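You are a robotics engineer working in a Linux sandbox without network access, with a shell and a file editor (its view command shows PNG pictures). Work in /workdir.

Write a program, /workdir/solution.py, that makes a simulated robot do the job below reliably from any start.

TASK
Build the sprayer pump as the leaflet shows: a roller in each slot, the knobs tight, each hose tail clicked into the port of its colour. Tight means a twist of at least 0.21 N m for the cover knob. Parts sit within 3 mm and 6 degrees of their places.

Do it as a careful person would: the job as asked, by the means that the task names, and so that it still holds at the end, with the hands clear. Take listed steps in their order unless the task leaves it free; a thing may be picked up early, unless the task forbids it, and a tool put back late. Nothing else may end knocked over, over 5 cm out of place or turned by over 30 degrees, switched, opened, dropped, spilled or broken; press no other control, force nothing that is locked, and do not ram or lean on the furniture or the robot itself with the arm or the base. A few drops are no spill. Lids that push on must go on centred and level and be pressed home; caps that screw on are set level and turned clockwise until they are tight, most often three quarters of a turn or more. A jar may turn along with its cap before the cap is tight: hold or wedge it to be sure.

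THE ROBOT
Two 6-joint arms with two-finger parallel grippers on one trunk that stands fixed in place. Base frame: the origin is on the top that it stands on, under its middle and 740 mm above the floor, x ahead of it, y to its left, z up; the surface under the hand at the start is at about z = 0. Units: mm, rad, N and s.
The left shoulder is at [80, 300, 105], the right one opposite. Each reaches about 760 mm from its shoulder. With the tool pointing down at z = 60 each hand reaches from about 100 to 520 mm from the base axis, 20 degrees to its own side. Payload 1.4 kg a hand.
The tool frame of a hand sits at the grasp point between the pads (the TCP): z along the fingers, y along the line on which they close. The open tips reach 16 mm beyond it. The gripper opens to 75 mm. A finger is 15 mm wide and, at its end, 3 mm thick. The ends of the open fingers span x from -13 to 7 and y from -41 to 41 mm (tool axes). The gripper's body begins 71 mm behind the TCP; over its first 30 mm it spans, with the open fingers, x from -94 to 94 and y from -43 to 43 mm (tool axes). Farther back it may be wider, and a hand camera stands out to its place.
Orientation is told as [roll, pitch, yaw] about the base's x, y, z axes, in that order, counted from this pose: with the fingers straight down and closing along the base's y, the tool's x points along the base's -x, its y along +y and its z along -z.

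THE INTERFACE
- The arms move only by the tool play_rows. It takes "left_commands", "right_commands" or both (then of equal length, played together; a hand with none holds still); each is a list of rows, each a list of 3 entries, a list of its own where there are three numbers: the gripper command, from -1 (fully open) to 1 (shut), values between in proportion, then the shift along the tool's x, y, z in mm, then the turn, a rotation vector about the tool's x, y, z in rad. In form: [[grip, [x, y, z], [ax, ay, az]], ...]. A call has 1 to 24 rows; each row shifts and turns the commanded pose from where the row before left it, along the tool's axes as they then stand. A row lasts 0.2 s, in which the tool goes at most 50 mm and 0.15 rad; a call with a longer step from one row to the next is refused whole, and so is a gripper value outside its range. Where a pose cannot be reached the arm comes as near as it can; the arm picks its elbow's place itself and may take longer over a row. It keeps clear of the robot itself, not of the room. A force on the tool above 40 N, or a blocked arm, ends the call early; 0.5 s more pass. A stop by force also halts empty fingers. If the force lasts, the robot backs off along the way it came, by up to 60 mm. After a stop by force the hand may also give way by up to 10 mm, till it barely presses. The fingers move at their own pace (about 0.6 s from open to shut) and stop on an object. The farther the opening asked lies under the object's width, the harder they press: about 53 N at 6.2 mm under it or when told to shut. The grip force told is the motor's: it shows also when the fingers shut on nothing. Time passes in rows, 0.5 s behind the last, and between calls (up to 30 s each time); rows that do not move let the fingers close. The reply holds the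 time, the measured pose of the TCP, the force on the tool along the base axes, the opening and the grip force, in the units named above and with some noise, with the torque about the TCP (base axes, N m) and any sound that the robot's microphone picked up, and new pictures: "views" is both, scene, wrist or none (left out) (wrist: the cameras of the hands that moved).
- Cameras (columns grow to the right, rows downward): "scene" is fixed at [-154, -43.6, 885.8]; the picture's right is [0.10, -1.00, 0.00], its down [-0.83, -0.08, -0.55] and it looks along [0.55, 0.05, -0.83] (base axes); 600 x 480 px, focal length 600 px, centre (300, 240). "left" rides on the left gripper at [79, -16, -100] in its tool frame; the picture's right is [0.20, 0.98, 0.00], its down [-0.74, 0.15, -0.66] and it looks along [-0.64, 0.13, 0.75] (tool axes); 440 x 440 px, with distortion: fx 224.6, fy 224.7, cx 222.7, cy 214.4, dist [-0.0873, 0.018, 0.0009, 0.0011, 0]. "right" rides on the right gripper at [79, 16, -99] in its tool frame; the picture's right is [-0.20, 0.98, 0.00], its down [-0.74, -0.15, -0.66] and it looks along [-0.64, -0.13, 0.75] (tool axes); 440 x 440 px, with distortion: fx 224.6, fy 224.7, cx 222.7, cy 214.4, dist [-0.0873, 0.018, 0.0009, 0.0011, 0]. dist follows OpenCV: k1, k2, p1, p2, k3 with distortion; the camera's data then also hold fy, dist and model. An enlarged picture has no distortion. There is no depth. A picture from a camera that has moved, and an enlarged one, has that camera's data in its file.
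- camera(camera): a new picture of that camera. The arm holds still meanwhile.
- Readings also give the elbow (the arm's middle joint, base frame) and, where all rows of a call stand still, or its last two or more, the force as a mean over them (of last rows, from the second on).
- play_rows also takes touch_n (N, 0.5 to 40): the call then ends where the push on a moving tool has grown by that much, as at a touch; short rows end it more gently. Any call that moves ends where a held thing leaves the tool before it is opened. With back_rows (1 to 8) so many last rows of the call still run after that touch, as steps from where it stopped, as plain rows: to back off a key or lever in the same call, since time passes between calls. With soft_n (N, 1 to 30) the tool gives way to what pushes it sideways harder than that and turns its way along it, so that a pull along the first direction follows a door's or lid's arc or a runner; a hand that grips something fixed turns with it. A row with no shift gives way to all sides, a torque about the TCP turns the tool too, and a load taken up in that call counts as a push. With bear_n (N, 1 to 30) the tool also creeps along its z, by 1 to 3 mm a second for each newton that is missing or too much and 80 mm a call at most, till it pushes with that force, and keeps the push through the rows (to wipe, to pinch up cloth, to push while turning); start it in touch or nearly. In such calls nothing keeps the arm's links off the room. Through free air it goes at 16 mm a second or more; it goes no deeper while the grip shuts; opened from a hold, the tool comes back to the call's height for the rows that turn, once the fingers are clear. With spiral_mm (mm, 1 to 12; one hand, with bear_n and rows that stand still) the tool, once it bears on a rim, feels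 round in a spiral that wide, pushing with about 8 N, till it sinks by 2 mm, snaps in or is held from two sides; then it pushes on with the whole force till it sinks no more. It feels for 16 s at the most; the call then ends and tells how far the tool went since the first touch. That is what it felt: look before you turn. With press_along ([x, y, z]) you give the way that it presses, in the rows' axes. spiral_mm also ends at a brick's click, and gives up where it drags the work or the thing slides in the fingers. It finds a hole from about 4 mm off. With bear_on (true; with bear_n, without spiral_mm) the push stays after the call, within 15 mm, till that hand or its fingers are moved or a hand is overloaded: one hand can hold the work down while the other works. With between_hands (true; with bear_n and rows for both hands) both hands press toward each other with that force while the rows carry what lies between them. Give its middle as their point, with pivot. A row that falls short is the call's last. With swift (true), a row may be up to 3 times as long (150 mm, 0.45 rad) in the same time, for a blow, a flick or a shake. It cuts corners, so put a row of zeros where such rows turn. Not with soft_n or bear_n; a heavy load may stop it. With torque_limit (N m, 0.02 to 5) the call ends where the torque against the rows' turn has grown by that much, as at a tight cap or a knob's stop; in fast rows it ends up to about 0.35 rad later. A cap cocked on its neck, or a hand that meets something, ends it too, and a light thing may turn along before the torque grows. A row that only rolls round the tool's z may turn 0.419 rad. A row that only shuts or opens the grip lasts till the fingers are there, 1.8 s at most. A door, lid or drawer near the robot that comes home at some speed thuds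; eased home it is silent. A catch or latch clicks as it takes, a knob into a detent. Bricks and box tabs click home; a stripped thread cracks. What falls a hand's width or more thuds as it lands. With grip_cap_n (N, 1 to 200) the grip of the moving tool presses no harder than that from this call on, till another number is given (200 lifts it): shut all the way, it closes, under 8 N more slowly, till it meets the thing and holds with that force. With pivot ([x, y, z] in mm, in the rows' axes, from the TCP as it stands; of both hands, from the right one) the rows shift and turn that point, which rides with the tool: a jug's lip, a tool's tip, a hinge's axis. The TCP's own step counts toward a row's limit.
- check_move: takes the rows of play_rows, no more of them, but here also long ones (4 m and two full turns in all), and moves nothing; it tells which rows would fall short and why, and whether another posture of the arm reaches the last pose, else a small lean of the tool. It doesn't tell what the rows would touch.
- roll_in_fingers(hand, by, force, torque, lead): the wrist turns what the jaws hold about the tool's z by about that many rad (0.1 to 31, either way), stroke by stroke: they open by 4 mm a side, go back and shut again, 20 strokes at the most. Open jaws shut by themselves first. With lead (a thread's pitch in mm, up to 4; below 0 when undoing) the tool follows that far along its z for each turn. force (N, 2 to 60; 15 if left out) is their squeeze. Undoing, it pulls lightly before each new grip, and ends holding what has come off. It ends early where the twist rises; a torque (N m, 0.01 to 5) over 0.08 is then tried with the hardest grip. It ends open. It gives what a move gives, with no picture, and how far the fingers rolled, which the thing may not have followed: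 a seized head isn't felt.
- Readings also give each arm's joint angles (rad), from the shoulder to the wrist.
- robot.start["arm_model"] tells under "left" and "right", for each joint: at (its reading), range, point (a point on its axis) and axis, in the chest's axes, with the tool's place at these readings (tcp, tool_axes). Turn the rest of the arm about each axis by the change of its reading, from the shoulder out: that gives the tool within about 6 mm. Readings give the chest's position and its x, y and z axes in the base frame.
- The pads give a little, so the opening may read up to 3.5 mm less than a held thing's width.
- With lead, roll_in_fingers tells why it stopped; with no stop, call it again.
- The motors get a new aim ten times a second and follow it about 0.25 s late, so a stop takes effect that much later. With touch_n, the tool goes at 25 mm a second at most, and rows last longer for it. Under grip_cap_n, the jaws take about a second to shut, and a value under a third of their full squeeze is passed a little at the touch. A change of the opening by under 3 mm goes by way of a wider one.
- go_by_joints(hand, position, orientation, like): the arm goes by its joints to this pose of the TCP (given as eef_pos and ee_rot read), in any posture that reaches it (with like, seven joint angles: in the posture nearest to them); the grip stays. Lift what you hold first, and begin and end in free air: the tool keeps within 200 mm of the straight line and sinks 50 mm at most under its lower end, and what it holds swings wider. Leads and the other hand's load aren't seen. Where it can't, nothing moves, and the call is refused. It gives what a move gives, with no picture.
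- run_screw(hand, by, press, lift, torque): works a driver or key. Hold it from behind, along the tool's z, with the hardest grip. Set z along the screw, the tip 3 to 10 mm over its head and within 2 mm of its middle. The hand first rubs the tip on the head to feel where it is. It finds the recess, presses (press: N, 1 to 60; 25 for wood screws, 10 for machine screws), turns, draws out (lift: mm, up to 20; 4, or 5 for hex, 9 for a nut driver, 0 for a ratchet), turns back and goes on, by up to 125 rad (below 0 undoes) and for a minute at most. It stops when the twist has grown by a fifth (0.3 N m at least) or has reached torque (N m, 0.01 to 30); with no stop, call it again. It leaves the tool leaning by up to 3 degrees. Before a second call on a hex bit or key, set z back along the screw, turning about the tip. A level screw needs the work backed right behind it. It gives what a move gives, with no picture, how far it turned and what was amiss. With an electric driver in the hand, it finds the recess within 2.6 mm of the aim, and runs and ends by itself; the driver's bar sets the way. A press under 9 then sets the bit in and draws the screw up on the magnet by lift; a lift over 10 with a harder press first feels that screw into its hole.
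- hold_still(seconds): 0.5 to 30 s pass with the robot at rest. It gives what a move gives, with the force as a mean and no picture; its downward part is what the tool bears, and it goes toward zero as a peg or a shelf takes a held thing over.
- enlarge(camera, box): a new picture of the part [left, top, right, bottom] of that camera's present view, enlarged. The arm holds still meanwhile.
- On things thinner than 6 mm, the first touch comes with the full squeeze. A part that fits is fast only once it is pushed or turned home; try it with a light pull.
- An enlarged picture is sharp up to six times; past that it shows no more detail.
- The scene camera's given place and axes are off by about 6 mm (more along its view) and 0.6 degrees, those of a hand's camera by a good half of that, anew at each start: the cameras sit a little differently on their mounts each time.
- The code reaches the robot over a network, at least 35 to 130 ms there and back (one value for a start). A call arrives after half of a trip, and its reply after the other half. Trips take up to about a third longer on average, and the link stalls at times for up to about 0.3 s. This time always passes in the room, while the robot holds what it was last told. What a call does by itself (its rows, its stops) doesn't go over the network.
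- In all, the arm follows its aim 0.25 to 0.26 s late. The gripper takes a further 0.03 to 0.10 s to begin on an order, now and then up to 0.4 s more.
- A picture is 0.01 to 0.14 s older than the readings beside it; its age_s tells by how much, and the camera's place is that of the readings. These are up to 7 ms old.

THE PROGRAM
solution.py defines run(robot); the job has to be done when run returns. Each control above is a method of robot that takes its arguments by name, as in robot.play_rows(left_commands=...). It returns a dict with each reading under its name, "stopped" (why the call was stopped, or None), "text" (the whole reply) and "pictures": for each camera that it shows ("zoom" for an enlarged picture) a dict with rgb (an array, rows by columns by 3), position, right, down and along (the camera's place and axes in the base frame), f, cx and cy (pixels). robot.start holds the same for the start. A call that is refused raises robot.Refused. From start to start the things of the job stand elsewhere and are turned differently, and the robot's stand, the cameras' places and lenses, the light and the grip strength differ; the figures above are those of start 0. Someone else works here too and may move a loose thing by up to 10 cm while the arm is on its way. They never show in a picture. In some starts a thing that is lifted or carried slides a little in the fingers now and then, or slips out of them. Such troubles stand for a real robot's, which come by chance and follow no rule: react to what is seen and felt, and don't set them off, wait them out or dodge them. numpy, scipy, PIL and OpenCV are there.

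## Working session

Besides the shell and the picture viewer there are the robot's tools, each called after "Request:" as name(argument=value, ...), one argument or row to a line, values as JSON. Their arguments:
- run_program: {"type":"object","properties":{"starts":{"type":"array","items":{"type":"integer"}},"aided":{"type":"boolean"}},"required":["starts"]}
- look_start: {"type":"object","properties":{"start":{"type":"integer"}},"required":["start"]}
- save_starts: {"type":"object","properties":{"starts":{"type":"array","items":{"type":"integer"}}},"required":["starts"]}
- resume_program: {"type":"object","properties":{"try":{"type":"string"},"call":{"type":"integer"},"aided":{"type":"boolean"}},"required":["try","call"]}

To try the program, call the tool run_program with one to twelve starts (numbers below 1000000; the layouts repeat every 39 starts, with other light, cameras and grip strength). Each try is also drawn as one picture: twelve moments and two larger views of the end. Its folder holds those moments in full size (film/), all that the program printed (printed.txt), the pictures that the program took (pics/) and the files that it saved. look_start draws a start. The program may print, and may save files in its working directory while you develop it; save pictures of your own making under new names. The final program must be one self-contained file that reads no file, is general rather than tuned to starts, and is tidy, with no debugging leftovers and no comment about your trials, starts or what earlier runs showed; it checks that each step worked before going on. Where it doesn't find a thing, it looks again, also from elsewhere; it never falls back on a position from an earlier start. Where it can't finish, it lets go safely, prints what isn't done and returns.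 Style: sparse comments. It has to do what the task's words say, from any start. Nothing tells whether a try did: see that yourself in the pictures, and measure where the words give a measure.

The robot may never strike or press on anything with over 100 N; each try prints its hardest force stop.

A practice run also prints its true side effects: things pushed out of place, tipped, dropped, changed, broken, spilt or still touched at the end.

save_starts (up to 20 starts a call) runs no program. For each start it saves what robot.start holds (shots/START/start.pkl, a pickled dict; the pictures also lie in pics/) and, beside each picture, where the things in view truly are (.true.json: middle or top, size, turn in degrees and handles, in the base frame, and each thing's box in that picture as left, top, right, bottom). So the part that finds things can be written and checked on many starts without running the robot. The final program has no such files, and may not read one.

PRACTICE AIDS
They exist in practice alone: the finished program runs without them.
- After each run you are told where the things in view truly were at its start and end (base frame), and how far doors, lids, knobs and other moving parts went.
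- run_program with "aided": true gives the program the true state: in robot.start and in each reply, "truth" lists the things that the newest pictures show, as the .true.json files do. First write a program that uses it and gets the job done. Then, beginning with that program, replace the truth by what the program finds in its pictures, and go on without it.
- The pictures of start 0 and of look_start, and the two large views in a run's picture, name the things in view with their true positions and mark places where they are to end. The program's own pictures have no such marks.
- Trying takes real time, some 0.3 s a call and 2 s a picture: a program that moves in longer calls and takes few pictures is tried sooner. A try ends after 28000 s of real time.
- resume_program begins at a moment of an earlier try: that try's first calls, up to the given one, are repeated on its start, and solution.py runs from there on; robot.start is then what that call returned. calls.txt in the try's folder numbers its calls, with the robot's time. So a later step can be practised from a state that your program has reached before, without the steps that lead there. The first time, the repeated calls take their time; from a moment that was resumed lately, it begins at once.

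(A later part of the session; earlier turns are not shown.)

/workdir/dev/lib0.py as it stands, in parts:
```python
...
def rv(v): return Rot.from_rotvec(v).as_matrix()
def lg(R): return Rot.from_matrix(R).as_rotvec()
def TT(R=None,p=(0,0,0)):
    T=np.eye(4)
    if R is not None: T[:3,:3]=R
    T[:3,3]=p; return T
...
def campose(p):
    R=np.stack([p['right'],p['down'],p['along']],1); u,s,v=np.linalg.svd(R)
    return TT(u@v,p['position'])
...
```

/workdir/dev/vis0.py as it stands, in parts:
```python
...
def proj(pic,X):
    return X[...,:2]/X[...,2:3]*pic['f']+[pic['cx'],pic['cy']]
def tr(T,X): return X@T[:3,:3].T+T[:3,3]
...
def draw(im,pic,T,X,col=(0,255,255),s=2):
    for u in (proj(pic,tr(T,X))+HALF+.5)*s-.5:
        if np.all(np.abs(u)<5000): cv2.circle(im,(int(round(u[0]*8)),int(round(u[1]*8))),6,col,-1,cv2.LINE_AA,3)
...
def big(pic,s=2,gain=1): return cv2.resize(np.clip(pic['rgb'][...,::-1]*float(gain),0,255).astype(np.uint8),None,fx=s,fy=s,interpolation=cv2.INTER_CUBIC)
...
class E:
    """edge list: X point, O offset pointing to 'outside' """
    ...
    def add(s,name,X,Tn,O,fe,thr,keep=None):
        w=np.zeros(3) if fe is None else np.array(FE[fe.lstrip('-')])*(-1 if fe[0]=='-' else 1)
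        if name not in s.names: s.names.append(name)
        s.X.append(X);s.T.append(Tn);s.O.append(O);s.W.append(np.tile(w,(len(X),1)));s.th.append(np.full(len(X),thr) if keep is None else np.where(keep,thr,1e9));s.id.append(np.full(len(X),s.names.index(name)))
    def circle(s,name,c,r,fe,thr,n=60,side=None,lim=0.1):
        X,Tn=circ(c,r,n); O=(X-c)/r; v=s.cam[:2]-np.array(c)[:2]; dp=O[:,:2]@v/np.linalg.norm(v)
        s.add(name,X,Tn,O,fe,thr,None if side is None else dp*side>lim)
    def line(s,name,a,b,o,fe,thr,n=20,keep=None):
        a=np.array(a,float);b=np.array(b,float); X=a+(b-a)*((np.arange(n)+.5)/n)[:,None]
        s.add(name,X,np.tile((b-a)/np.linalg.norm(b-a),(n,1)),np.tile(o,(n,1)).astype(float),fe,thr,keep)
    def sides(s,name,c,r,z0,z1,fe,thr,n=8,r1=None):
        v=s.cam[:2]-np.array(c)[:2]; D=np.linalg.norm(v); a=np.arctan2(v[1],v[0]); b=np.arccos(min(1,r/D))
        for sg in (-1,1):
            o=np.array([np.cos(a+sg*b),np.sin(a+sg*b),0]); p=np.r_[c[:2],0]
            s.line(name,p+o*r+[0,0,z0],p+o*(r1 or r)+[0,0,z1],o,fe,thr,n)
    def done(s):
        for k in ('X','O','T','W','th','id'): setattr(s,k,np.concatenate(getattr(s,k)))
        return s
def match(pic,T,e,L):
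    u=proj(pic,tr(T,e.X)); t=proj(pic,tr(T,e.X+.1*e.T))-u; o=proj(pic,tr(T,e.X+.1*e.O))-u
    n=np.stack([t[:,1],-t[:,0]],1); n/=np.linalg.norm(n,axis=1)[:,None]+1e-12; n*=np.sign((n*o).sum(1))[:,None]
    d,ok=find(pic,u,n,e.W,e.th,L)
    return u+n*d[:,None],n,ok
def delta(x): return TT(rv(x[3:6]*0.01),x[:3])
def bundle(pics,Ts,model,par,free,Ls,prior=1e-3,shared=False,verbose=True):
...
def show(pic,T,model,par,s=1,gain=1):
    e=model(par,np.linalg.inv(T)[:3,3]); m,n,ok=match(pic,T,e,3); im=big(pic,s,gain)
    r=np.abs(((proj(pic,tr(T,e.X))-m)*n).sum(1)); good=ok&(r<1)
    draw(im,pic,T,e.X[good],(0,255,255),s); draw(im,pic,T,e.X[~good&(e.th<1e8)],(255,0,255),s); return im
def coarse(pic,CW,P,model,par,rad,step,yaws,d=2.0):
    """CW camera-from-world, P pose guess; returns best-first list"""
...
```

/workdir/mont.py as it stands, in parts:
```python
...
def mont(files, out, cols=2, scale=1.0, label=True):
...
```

View /workdir/tmp/a.png

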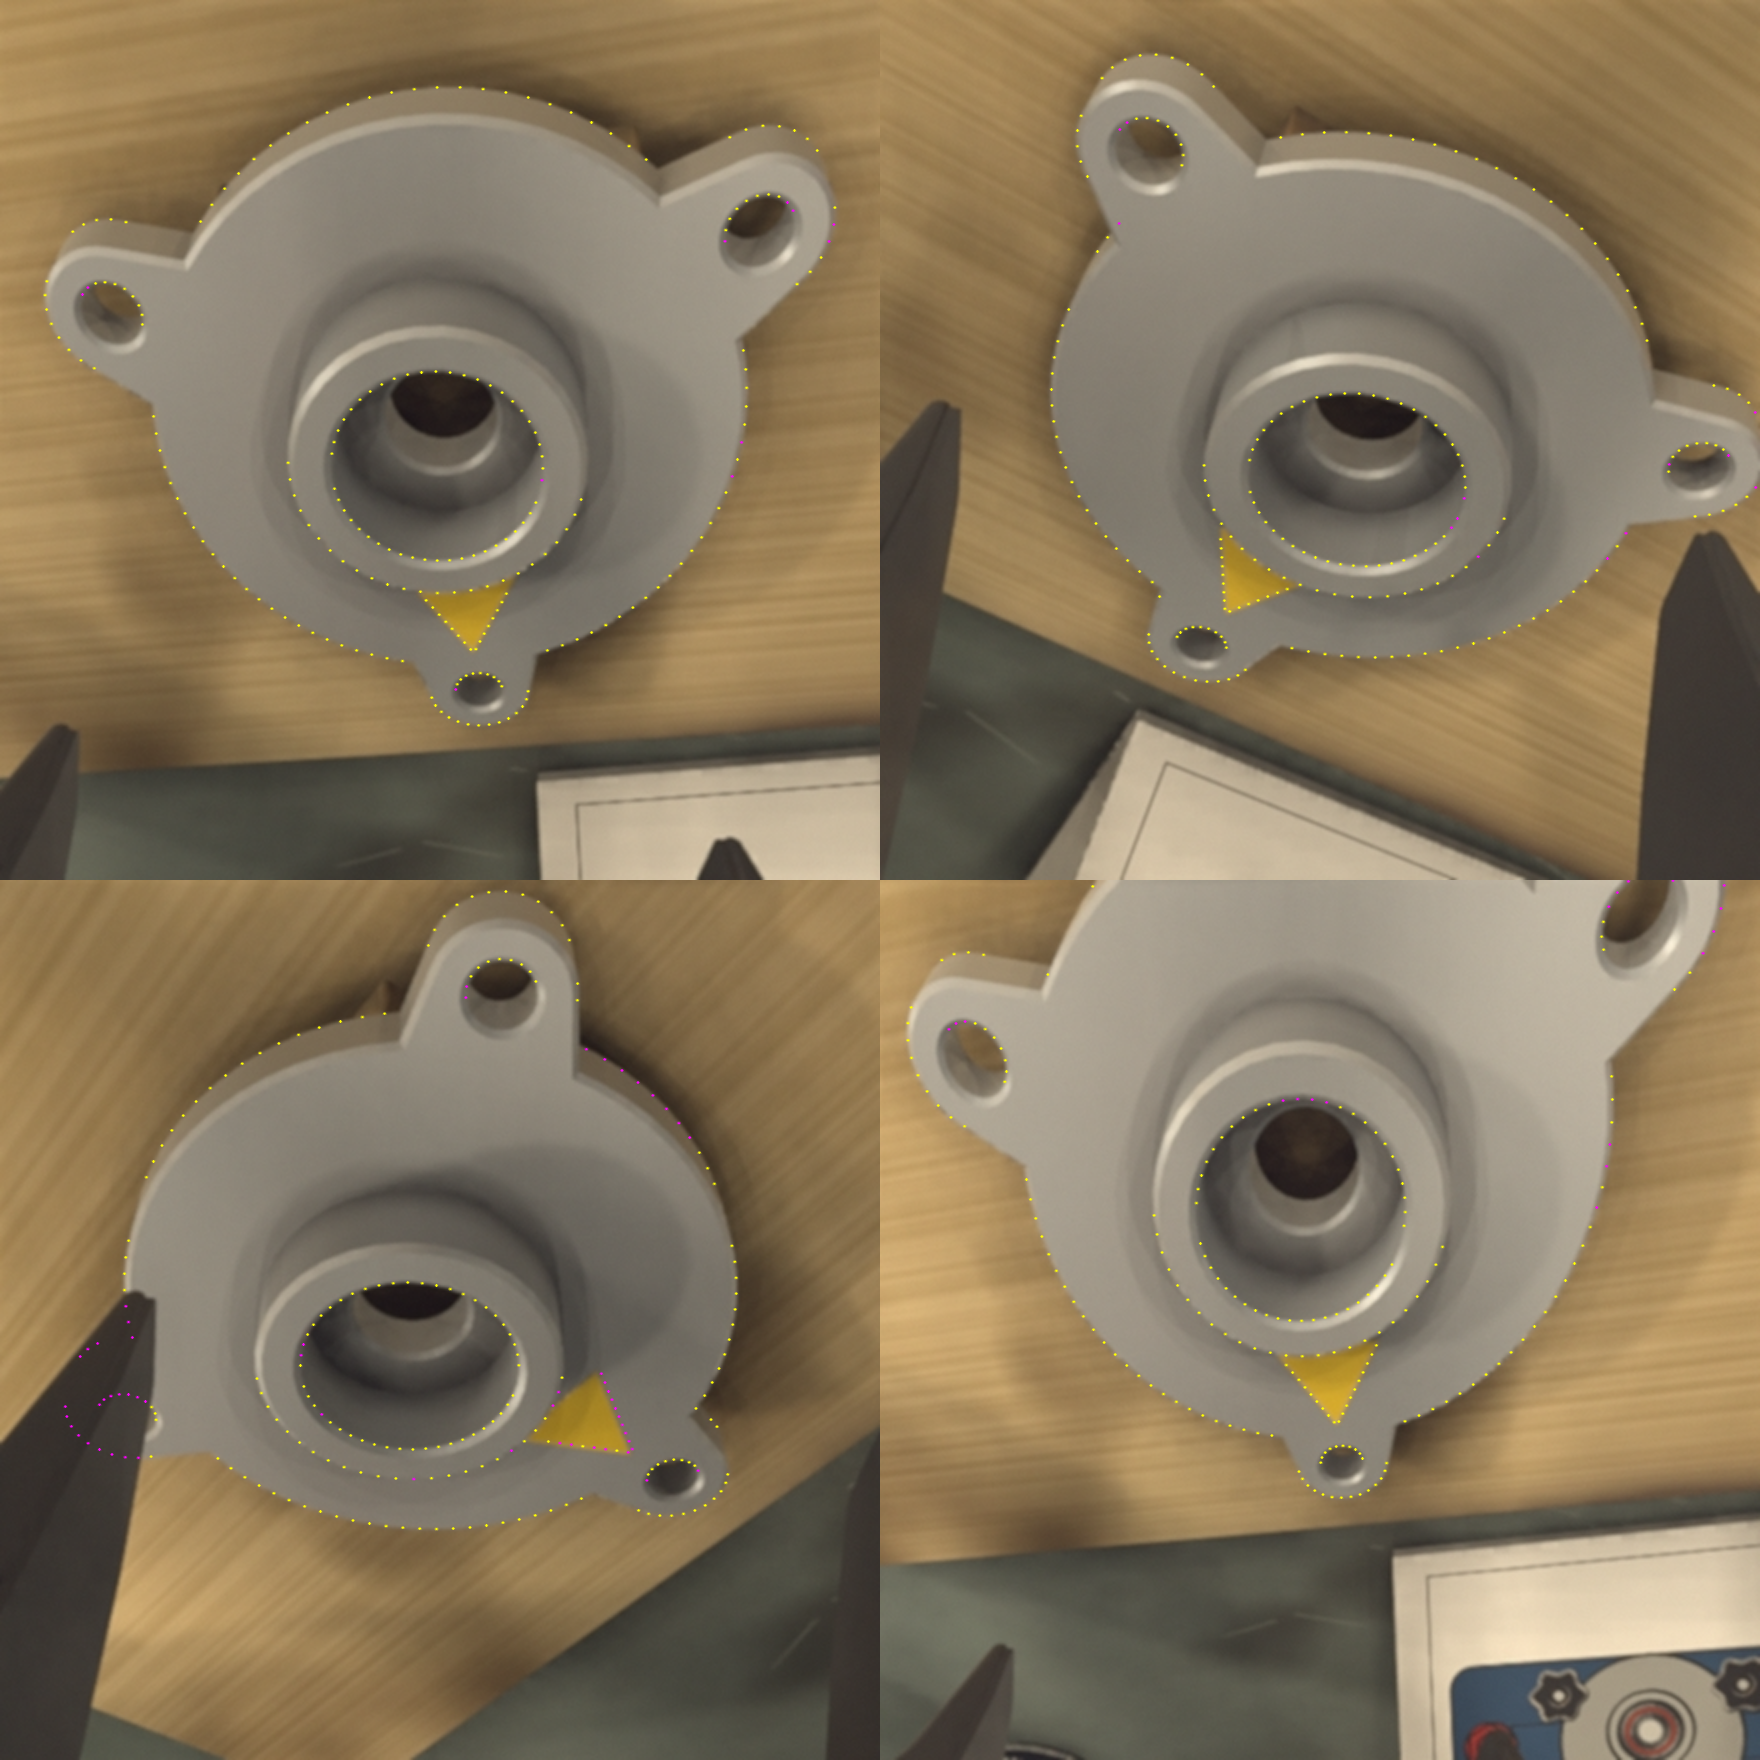

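```bash
cd /workdir; cat > dev/m_small.py <<'E'
import sys,json; sys.path.insert(0,'/workdir/dev'); sys.path.insert(0,'/workdir')
from vis0 import *; from mont import mont
def load(f):
    p=json.load(open(f+'.json')); p['rgb']=cv2.imread(f+'.png')[...,::-1].copy(); return p
def knob(p,cam):
    e=E(cam); H=p['H']
    a=(np.arange(72)+.5)/72*2*np.pi; r=p['R']+p['A']*np.cos(6*a)+p['A2']*np.cos(12*a); dr=-6*p['A']*np.sin(6*a)-12*p['A2']*np.sin(12*a)
    u=np.stack([np.cos(a),np.sin(a),0*a],1); v=np.stack([-np.sin(a),np.cos(a),0*a],1); X=u*r[:,None]; Tn=u*dr[:,None]+v*r[:,None]; Tn/=np.linalg.norm(Tn,axis=1)[:,None]; O=np.stack([Tn[:,1],-Tn[:,0],0*a],1)
    d=cam[:2]/np.linalg.norm(cam[:2])
    e.add('top',X+[0,0,p['Ht']],Tn,O,'-lum',.3,(O[:,:2]@d<-.1)&(u[:,:2]@d<0))
    e.add('bot',X+[0,0,p['Hb']],Tn,O,'-lum',.3,(O[:,:2]@d>.2)&(u[:,:2]@d>0.4))
    e.circle('ro',(0,0,H),p['ro'],'warm',.3,30)
    e.circle('ri',(0,0,p['Hi']),p['ri'],'-lum',.3,30,1,-.3)
    return e.done()
def bearing(p,cam):
    e=E(cam); H=p['H']
    e.circle('ro',(0,0,H),p['ro'],'red',.25,50); e.circle('ri',(0,0,H),p['ri'],'-red',.25,40)
    e.circle('out',(0,0,p['Ho']),p['R'],'-warm',.15,50,-1,0.1)
    e.circle('in',(0,0,p['Hi']),p['r'],'-lum',.3,30,1,0.3)
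    e.circle('bot',(0,0,p['Hb']),p['R'],None,.2,50,1,0.2)
    e.sides('side',(0,0),p['R'],18,30,None,.2,8)
    return e.done()
def tail(c):
  def m(p,cam):
    e=E(cam)
    for k in range(6):
        a=np.pi/2+k*np.pi/3; A=p['R']*np.array([np.cos(a),np.sin(a),0]); B=p['R']*np.array([np.cos(a+np.pi/3),np.sin(a+np.pi/3),0]); o=(A+B)/np.linalg.norm(A+B)
        front=(cam-A)@o>0; z=p['Hb'] if front else p['Ht']; A,B=A+.1*(B-A)+[0,0,z],B+.1*(A-B)+[0,0,z]
        X=A+(B-A)*((np.arange(8)+.5)/8)[:,None]; d=X-cam; t=((-cam[:2])*d[:,:2]).sum(1)/(d[:,:2]**2).sum(1); Q=cam+d*t[:,None]
        e.line('hb' if front else 'ht',A,B,o,c,.25,8,(t>1)|(np.hypot(Q[:,0],Q[:,1])>10.5)|front)
    e.circle('top',(0,0,p['T']),p['rt'],c,.25,40,-1,0.2)
    e.circle('in',(0,0,p['Ti']),p['ri'],'-lum',.15,30,1,0)
    e.sides('barb',(0,0),p['rb'],60,66,c,.25,6)
    return e.done()
  return m
def roller(p,cam):
    e=E(cam)
    e.circle('top',(0,0,p['T']),p['rt'],'-warm',.1,30,-1,0.1)
    e.sides('side',(0,0),p['r'],28,42,'-warm',.1,10)
    return e.done()
def do(pics,P0,model,par,free,rad=12):
    TP=TT(rv([0,0,np.radians(-135)]),[*P0,0]); Ts=[]
    for p in pics:
        CW=np.linalg.inv(campose(p)); s,P=coarse(p,CW,TP,model,par,rad,.5,[0],1)[0]; Ts.append(CW@P)
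    Ts,par=bundle(pics,Ts,model,par,[],[15,10,10],prior=10,verbose=0)
    Ts,par=bundle(pics,Ts,model,par,free,[15,10,10,8,6,6,4,4,3,3],prior=3)
    for p,T in zip(pics,Ts):
        P=campose(p)@T; print('  ',P[:3,3].round(1),np.degrees(lg(P[:3,:3]@TP[:3,:3].T)).round(2))
    return [show(p,T,model,par,1) for p,T in zip(pics,Ts)]
if __name__=='__main__':
    log=[e for e in pickle.load(open('/workdir/runs/005_start0/log.pkl','rb')) if e['tag']=='knob']
    ims=do([e['pic'] for e in log],(202,-4),knob,dict(H=38,Hi=38,Ht=37,Hb=24,R=14,A=1.5,A2=0,ro=5.6,ri=4.2),['Hi','Ht','Hb','A','A2','ro','ri'])
    L=lambda *n:[load(f'/workdir/runs/004_start0/pics/{k:03d}_zoom') for k in n]
    ims+=do(L(65,69,72,76),(329,166),bearing,dict(H=34,Ho=33.3,Hi=33.5,Hb=14.5,ro=13.5,ri=10.7,R=16,r=8.3),['Ho','Hi','Hb','ro','ri','r'])
    for c,P in(('green',(279,117)),('red',(237,74))):
        ims+=do(L(49,53,56,60),P,tail(c),dict(R=13.86,Hb=32,Ht=40,T=72,Ti=72,rt=7.7,ri=5,rb=9),['Hb','Ht','Ti','rt','ri','rb'])
    mont(ims,'/workdir/tmp/a.png',4)
E
python3 dev/m_small.py
```

```text
top:117/-0.01/0.26 bot:37/0.05/0.24 ro:119/0.03/0.25 ri:72/0.04/0.24
{'H': 38.0, 'Hi': 38.08, 'Ht': 36.57, 'Hb': 25.39, 'R': 14.0, 'A': 1.48, 'A2': -0.01, 'ro': 5.39, 'ri': 4.24}
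   [204.7  -2.3  10.7] [-0.7  -1.1   0.11]
   [203.5  -3.6  10.2] [-0.24 -1.3   0.22]
   [ 2.065e+02 -1.000e-01  9.800e+00] [-0.11 -0.77  0.78]
   [204.6  -5.   10. ] [-1.72 -1.61  0.3 ]
ro:200/-0.00/0.10 ri:160/0.00/0.10 out:81/-0.02/0.12 in:46/0.01/0.11 bot:86/0.09/0.28 side:64/-0.05/0.16
{'H': 34.0, 'Ho': 32.92, 'Hi': 32.95, 'Hb': 15.22, 'ro': 13.44, 'ri': 10.72, 'R': 16.0, 'r': 8.28}
   [332.1 167.5   2.1] [ 0.43 -0.2   0.  ]
   [332.  167.8   1.8] [ 0.63 -0.21 -0.01]
   [330.9 167.4   1.3] [0.42 0.11 0.  ]
   [331.1 166.8   2.1] [ 0.61 -0.34 -0.  ]
ht:27/-0.01/0.16 hb:94/-0.07/0.20 top:69/0.00/0.16 in:60/-0.02/0.09 barb:37/0.04/0.35
{'R': 13.86, 'Hb': 31.12, 'Ht': 41.62, 'T': 72.0, 'Ti': 71.55, 'rt': 6.92, 'ri': 5.32, 'rb': 8.38}
   [282.2 116.7   1.9] [0.56 0.92 0.18]
   [283.1 117.3   0.9] [ 0.01  2.   -0.39]
   [282.  117.7   2.1] [1.31 0.51 0.51]
   [281.9 116.5   2.1] [ 0.22  0.67 -0.27]
ht:27/-0.05/0.25 hb:96/-0.03/0.16 top:70/0.01/0.08 in:60/-0.01/0.08 barb:36/0.06/0.40
{'R': 13.86, 'Hb': 31.91, 'Ht': 40.77, 'T': 72.0, 'Ti': 71.45, 'rt': 6.8, 'ri': 5.26, 'rb': 8.27}
   [239.4  75.6   2.6] [1.4  0.43 0.28]
   [239.   75.1   3.3] [ 0.42  0.98 -0.27]
   [239.8  76.7   1.9] [2.77 0.07 0.49]
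   [239.5  75.    3.4] [0.82 0.1  0.14]
```

View /workdir/tmp/a.png

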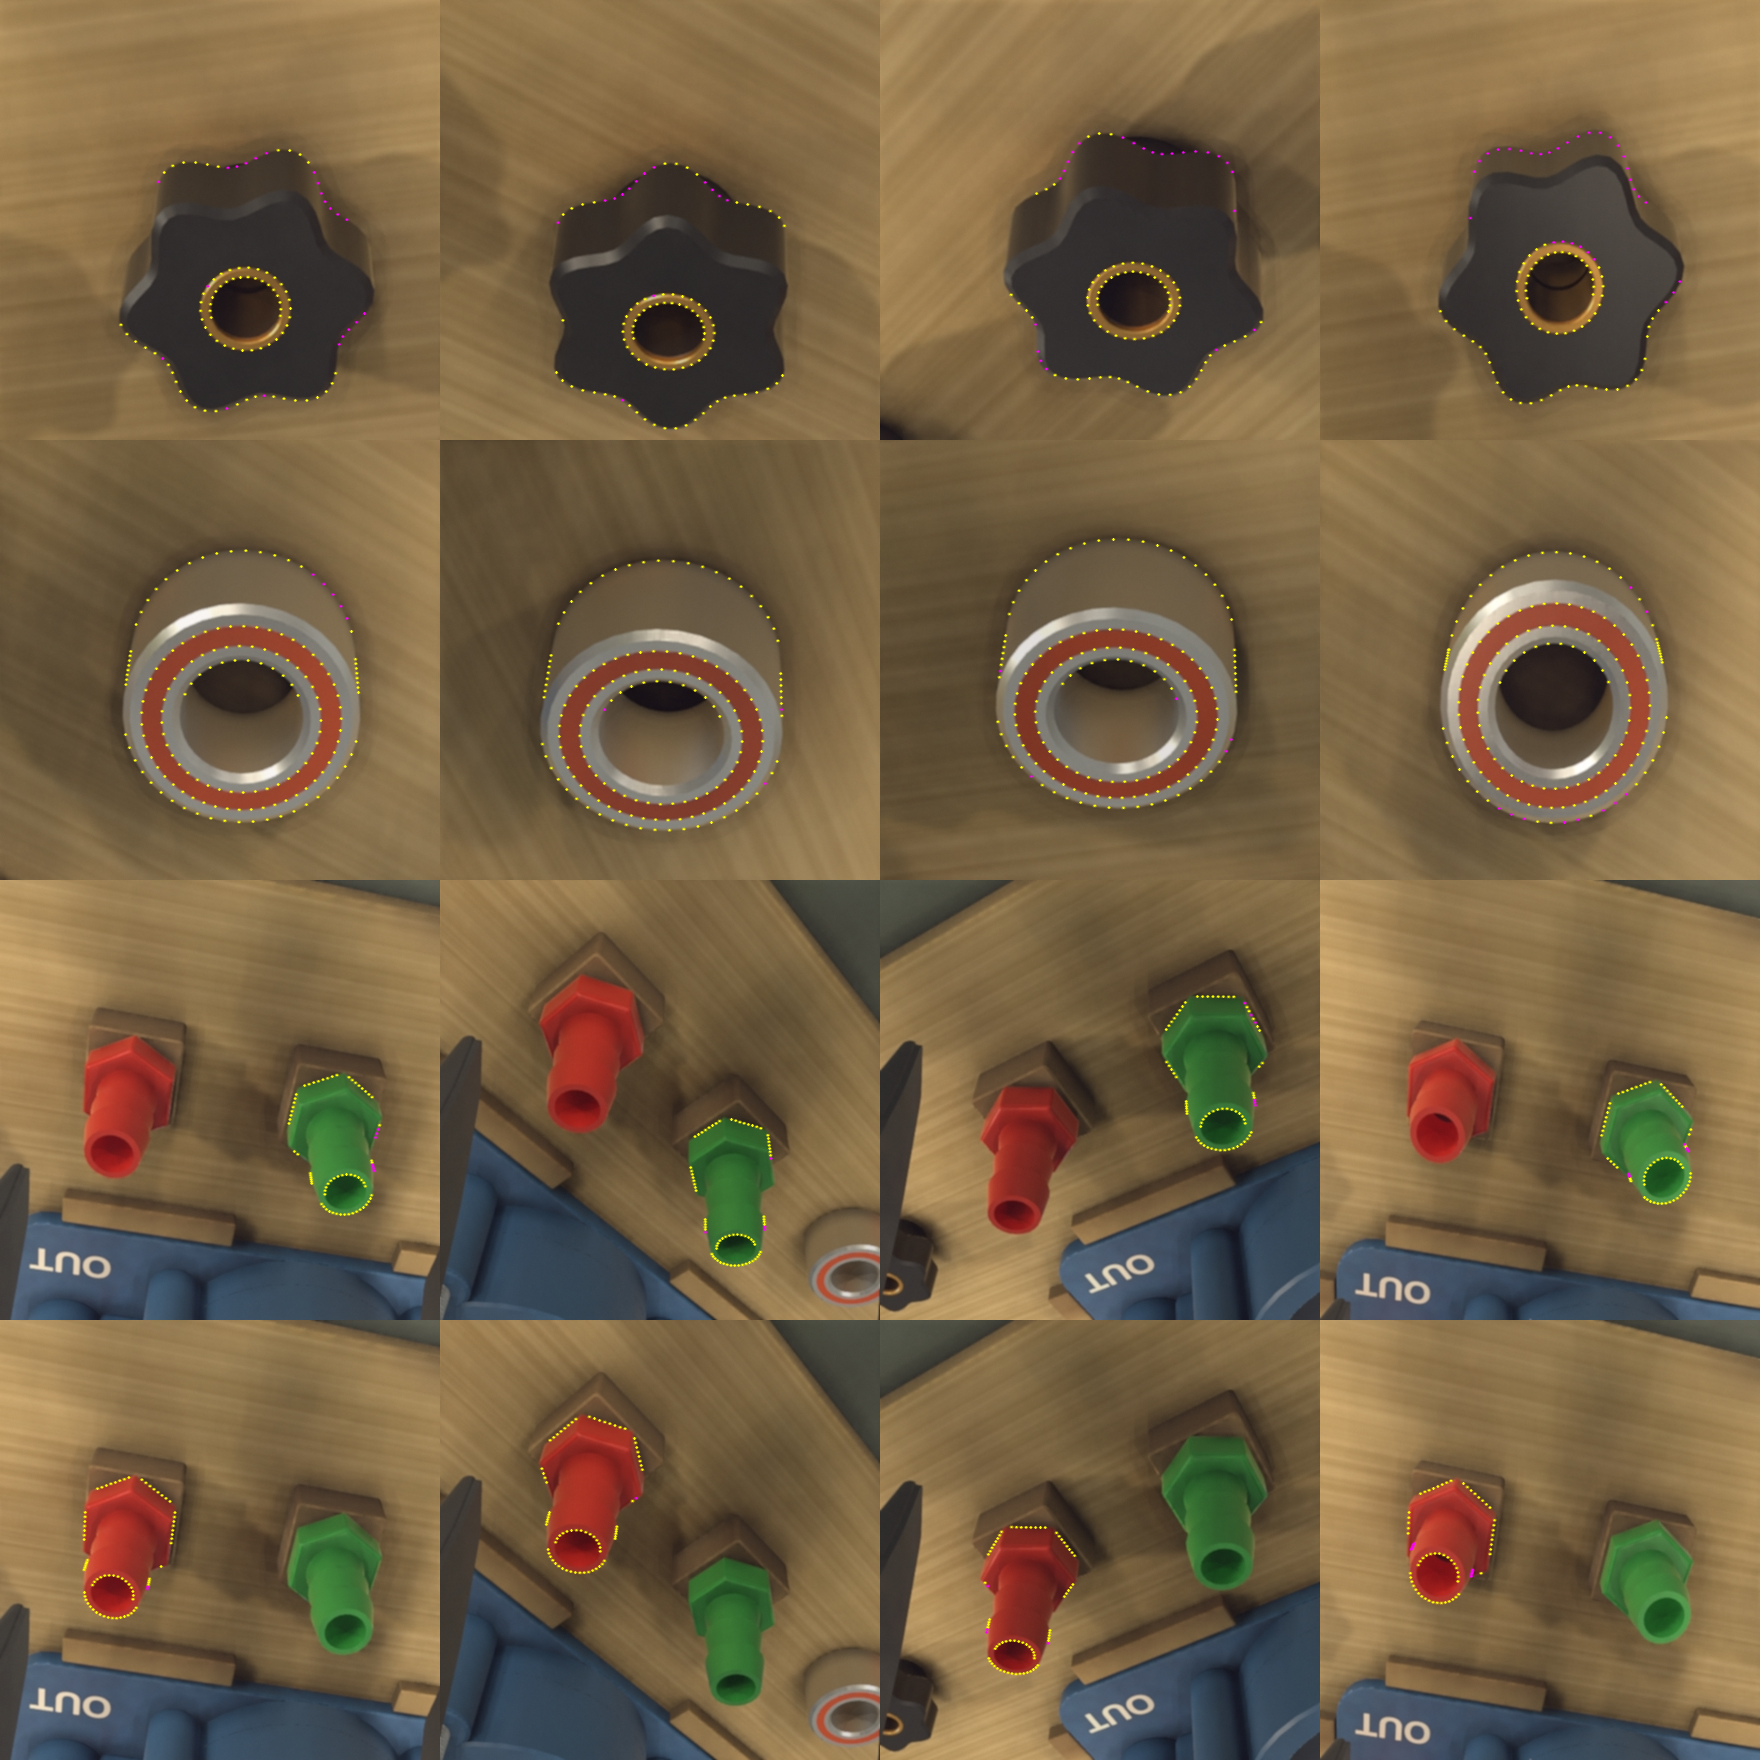

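```bash
cd /workdir; cat > dev/v2.py <<'E'
import sys; sys.path.insert(0,'/workdir/dev'); sys.path.insert(0,'/workdir')
from vis0 import *; from mont import mont
ims=[]
for s in (1,2,3):
    log=pickle.load(open(f'runs/006_start{s}/log.pkl','rb'))
    for e in log:
        if e['tag']=='fing':
            im=big(e['pic'],1); T=np.linalg.inv(campose(e['pic']))@e['M']; w=e['r']['left_grip_width']
            draw(im,e['pic'],T,np.array([[0,w/2,16],[0,-w/2,16],[0,w/2,0],[0,-w/2,0.]]),s=1); ims.append(im); print(s,w,e['pic']['f'])
mont(ims,'tmp/a.png',4)
log=pickle.load(open('runs/007_start0/log.pkl','rb'))
mont([big(e['pic'],1) for e in log if e['tag']=='R'][:9]+[big(e['pic'],1) for e in log if e['tag']=='L'][:3],'tmp/b.png',3)
E
python3 dev/v2.py
```

```text
1 74.7 551.2
1 49.0 551.2
1 23.2 551.2
1 0.0 551.2
1 0.0 938.6
2 75.1 548.1
2 49.0 548.1
2 23.0 548.1
2 0.0 548.1
2 0.0 929.7
3 74.8 547.8
3 49.0 547.8
3 23.0 547.8
3 0.0 547.8
3 0.0 929.7
```

View /workdir/tmp/a.png

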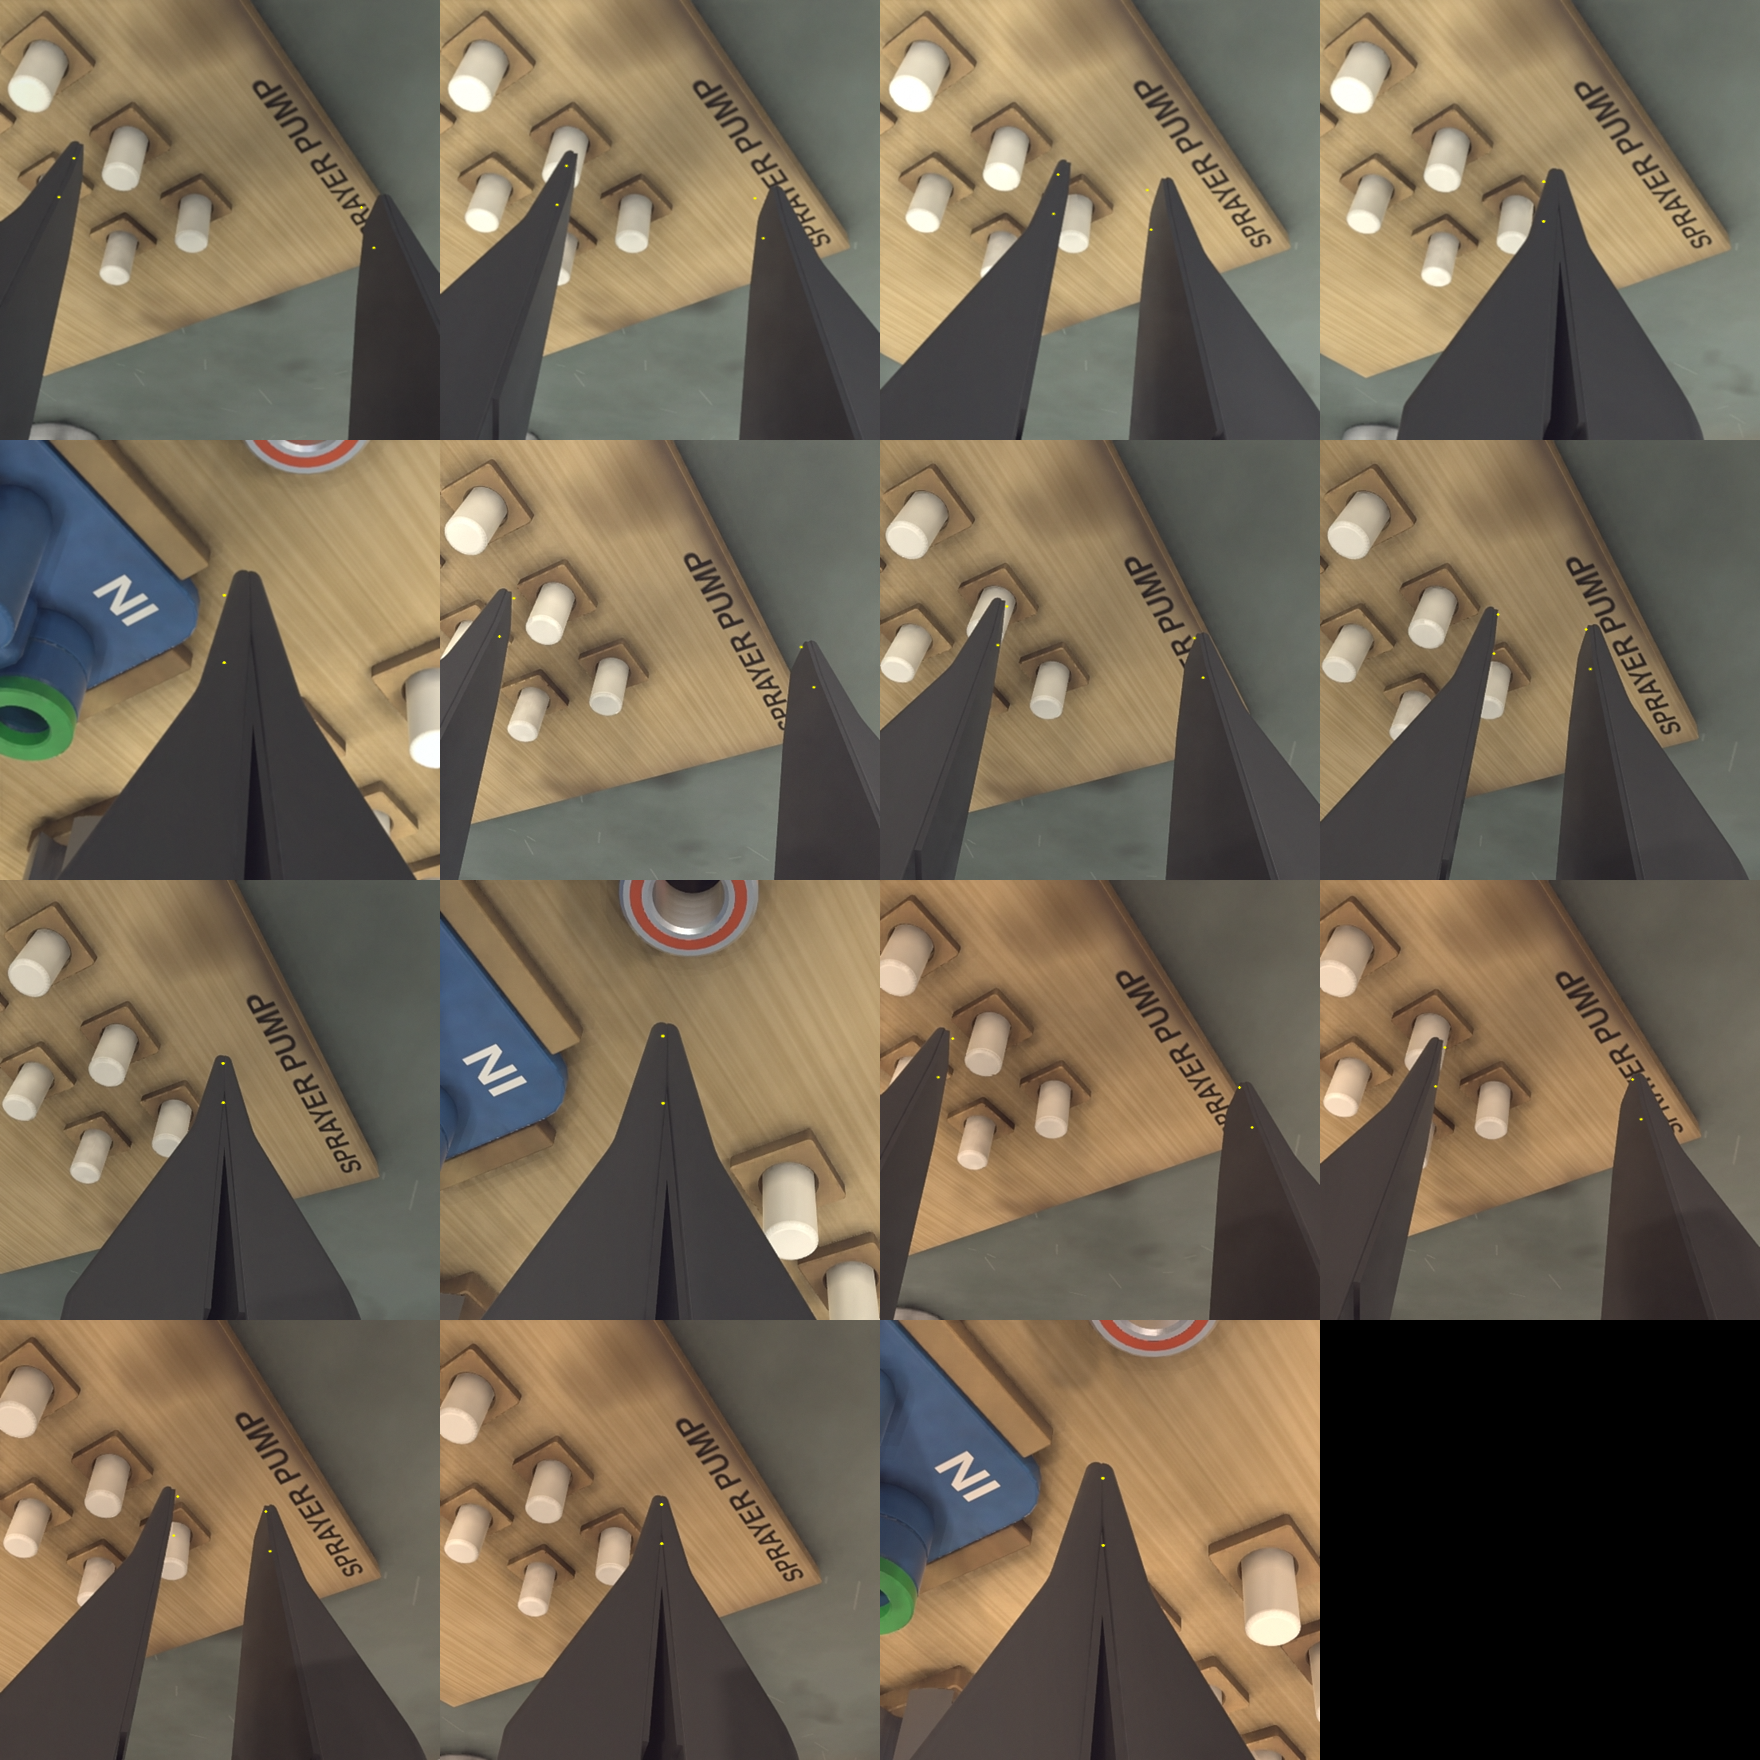

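View /workdir/tmp/b.png

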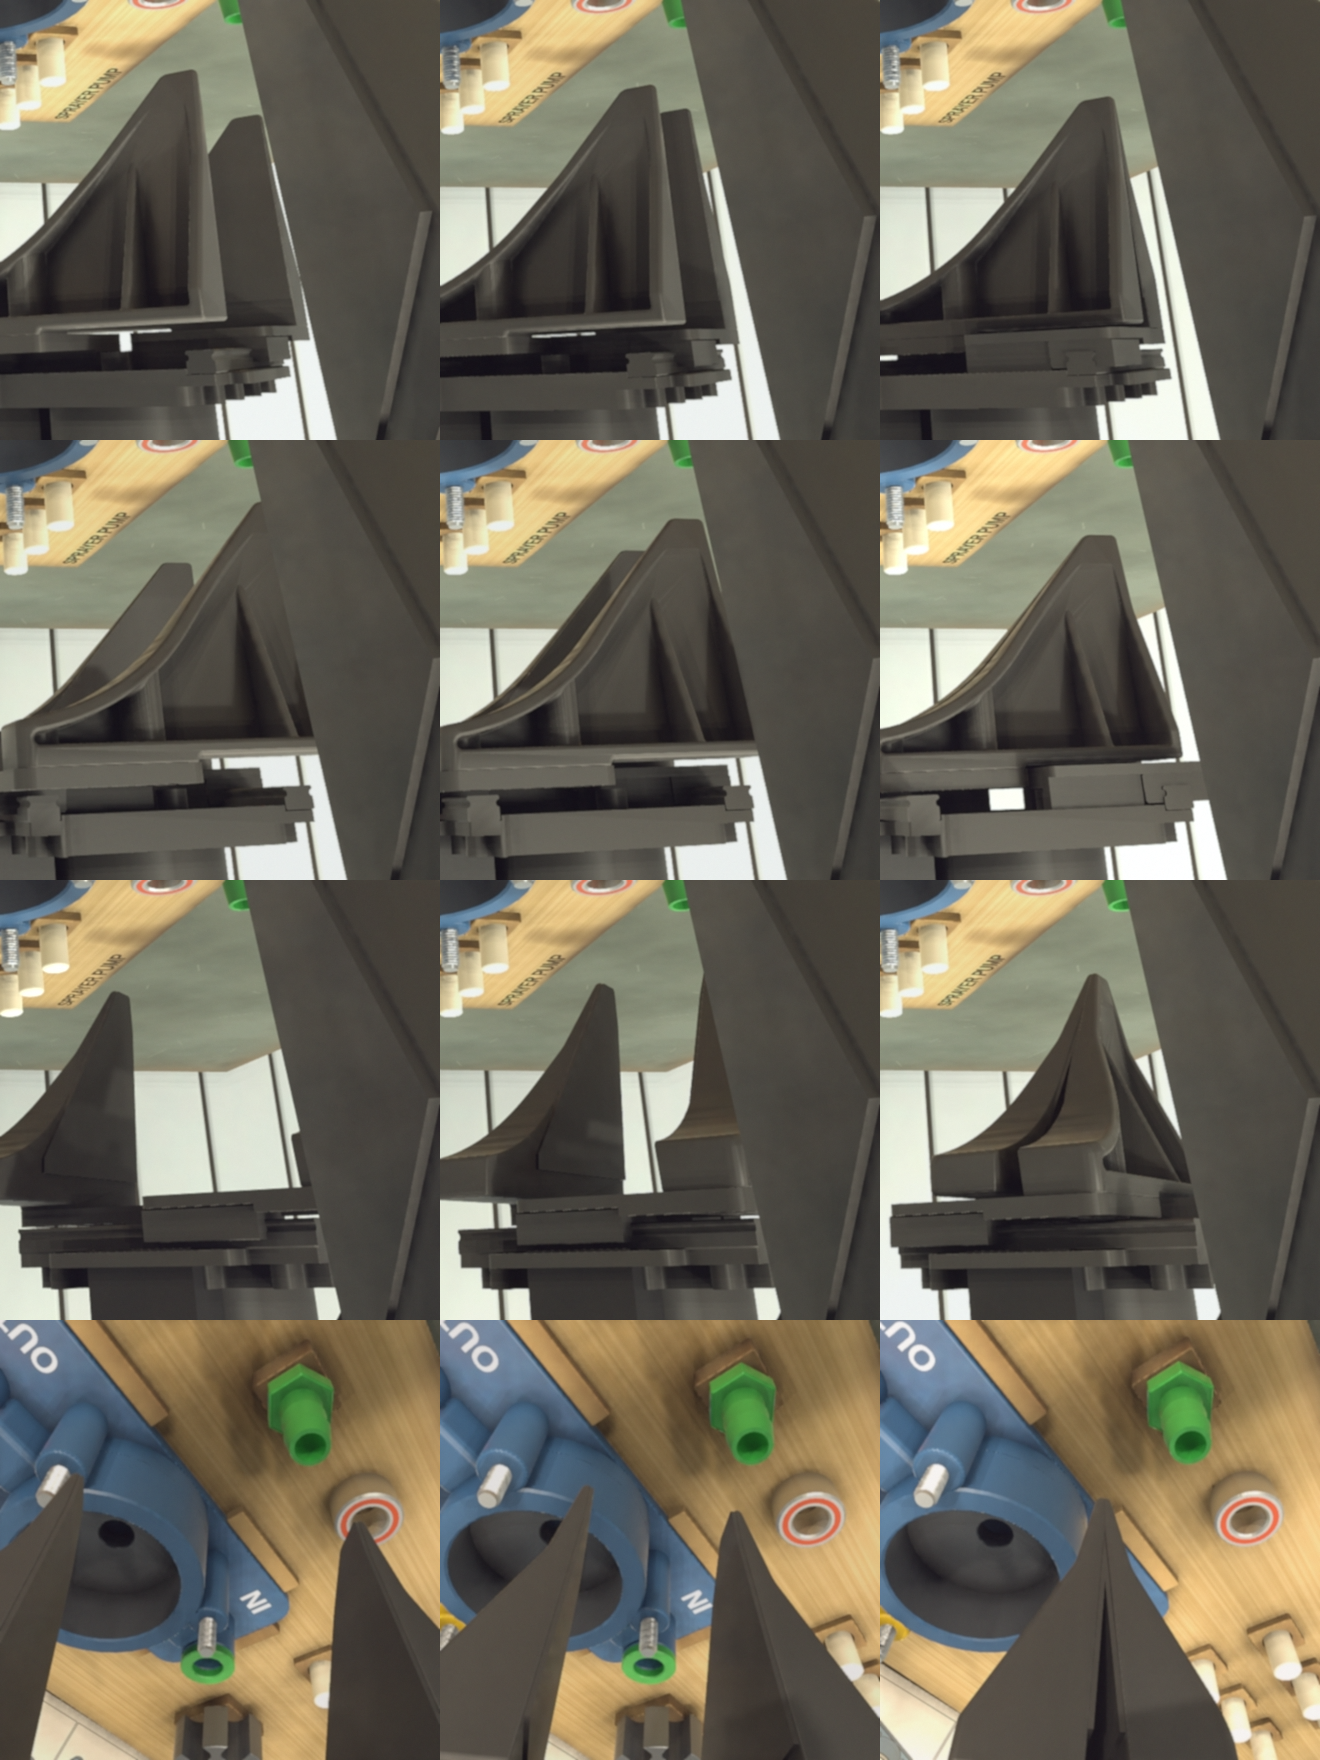

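```bash
cd /workdir; cat > dev/m_fing.py <<'E'
import sys; sys.path.insert(0,'/workdir/dev'); sys.path.insert(0,'/workdir')
from vis0 import *; from mont import mont
np.set_printoptions(suppress=True,precision=2,linewidth=200)
def model(p,cam,w):
    e=E(cam)
    for s in(-1,1):
        P=lambda x,t,z:np.array([x,s*(w/2+t),z])
        e.line('tip',P(6,.5,16),P(6,2.0,16),(.8,0,.6),'-lum',.15,4)
        e.line('o1',P(p['xa'],p['ta'],13),P(p['xb'],p['tb'],-4),(0,s,0),'-lum',.15,14)
        e.line('o2',P(p['xc'],p['tc'],-13),P(p['xd'],p['td'],-30),(0,s,0),'-lum',.15,10)
        if s*cam[1]<w/2-8 and w>10:
            e.line('i1',P(4,p['t0'],p['zi']),P(-2,p['t0'],p['zi']),(0,-s,0),'-lum',.15,6)
            e.line('i2',P(p['xe'],p['t0'],12),P(p['xf'],p['t1'],-15),(0,-s,0),'-lum',.15,14)
    return e.done()
if __name__=='__main__':
    S=[[e for e in pickle.load(open(f'runs/006_start{s}/log.pkl','rb')) if e['tag']=='fing'] for s in (1,2,3,4)]
    S.append([e for e in pickle.load(open('runs/007_start0/log.pkl','rb')) if e['tag']=='L'])
    par=dict(xa=6.3,ta=3.3,xb=8,tb=6.5,xc=9,tc=9.5,xd=11,td=17,t0=0,t1=0,zi=16,xe=-7,xf=-26)
    keys=list(par); x=np.r_[np.zeros(6*len(S)),[par[k] for k in keys]]; x0=x.copy()
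    x[0:3]=[2,3,3]
    def T(x,i,e): return np.linalg.inv(campose(e['pic']))@e['M']@delta(x[6*i:6*i+6])
    def mod(x,e): return model(dict(zip(keys,x[6*len(S):])),np.array([79,-16,-100.]),e['r']['left_grip_width'])
    for L in(20,15,10,8,5,4,3,3):
        ms=[[match(e['pic'],T(x,i,e),mod(x,e),L) for e in s] for i,s in enumerate(S)]
        def res(x):
            o=[(((proj(e['pic'],tr(T(x,i,e),mod(x,e).X))-m)*n).sum(1))[ok] for i,s in enumerate(S) for e,(m,n,ok) in zip(s,ms[i])]
            return np.r_[np.concatenate(o),(x-x0)*np.r_[[.1,.1,.1,1,1,1]*len(S),[.05]*len(keys)]]
        r=least_squares(res,x,loss='cauchy',f_scale=max(.4,L/5),max_nfev=6); x=r.x; print(L,np.median(np.abs(r.fun)))
    print({k:round(float(v),2) for k,v in zip(keys,x[6*len(S):])}); print(x[:6*len(S)].reshape(-1,6))
    par=dict(zip(keys,x[6*len(S):]))
    mont([show(e['pic'],T(x,i,e),lambda p,c:model(p,c,e['r']['left_grip_width']),par,2) for i,s in enumerate(S[:2]) for e in (s[0],s[4])],'tmp/a.png',2)
E
python3 dev/m_fing.py
```

```text
20 1.7424070149592679
15 0.879941349428466
10 0.7595175532184218
8 0.7567665036707687
5 0.6688702309378809
4 0.6222106477139846
3 0.5648275522216415
3 0.5728405653414346
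{'xa': 4.99, 'ta': 2.68, 'xb': 5.71, 'tb': 5.37, 'xc': 6.17, 'tc': 16.45, 'xd': 14.45, 'td': 19.1, 't0': -0.13, 't1': 0.68, 'zi': 19.88, 'xe': -15.36, 'xf': -36.87}
[[ 2.    1.83 -5.24 -1.92  0.05 -1.74]
 [-0.44 -0.79 -5.26 -1.47  0.27 -1.18]
 [-0.79 -1.29 -4.33 -1.83 -0.41 -0.77]
 [ 2.34 -1.09 -7.6  -1.39 -0.72 -0.64]
 [ 1.51 -1.24 -7.2  -1.82  0.35 -1.48]]
```

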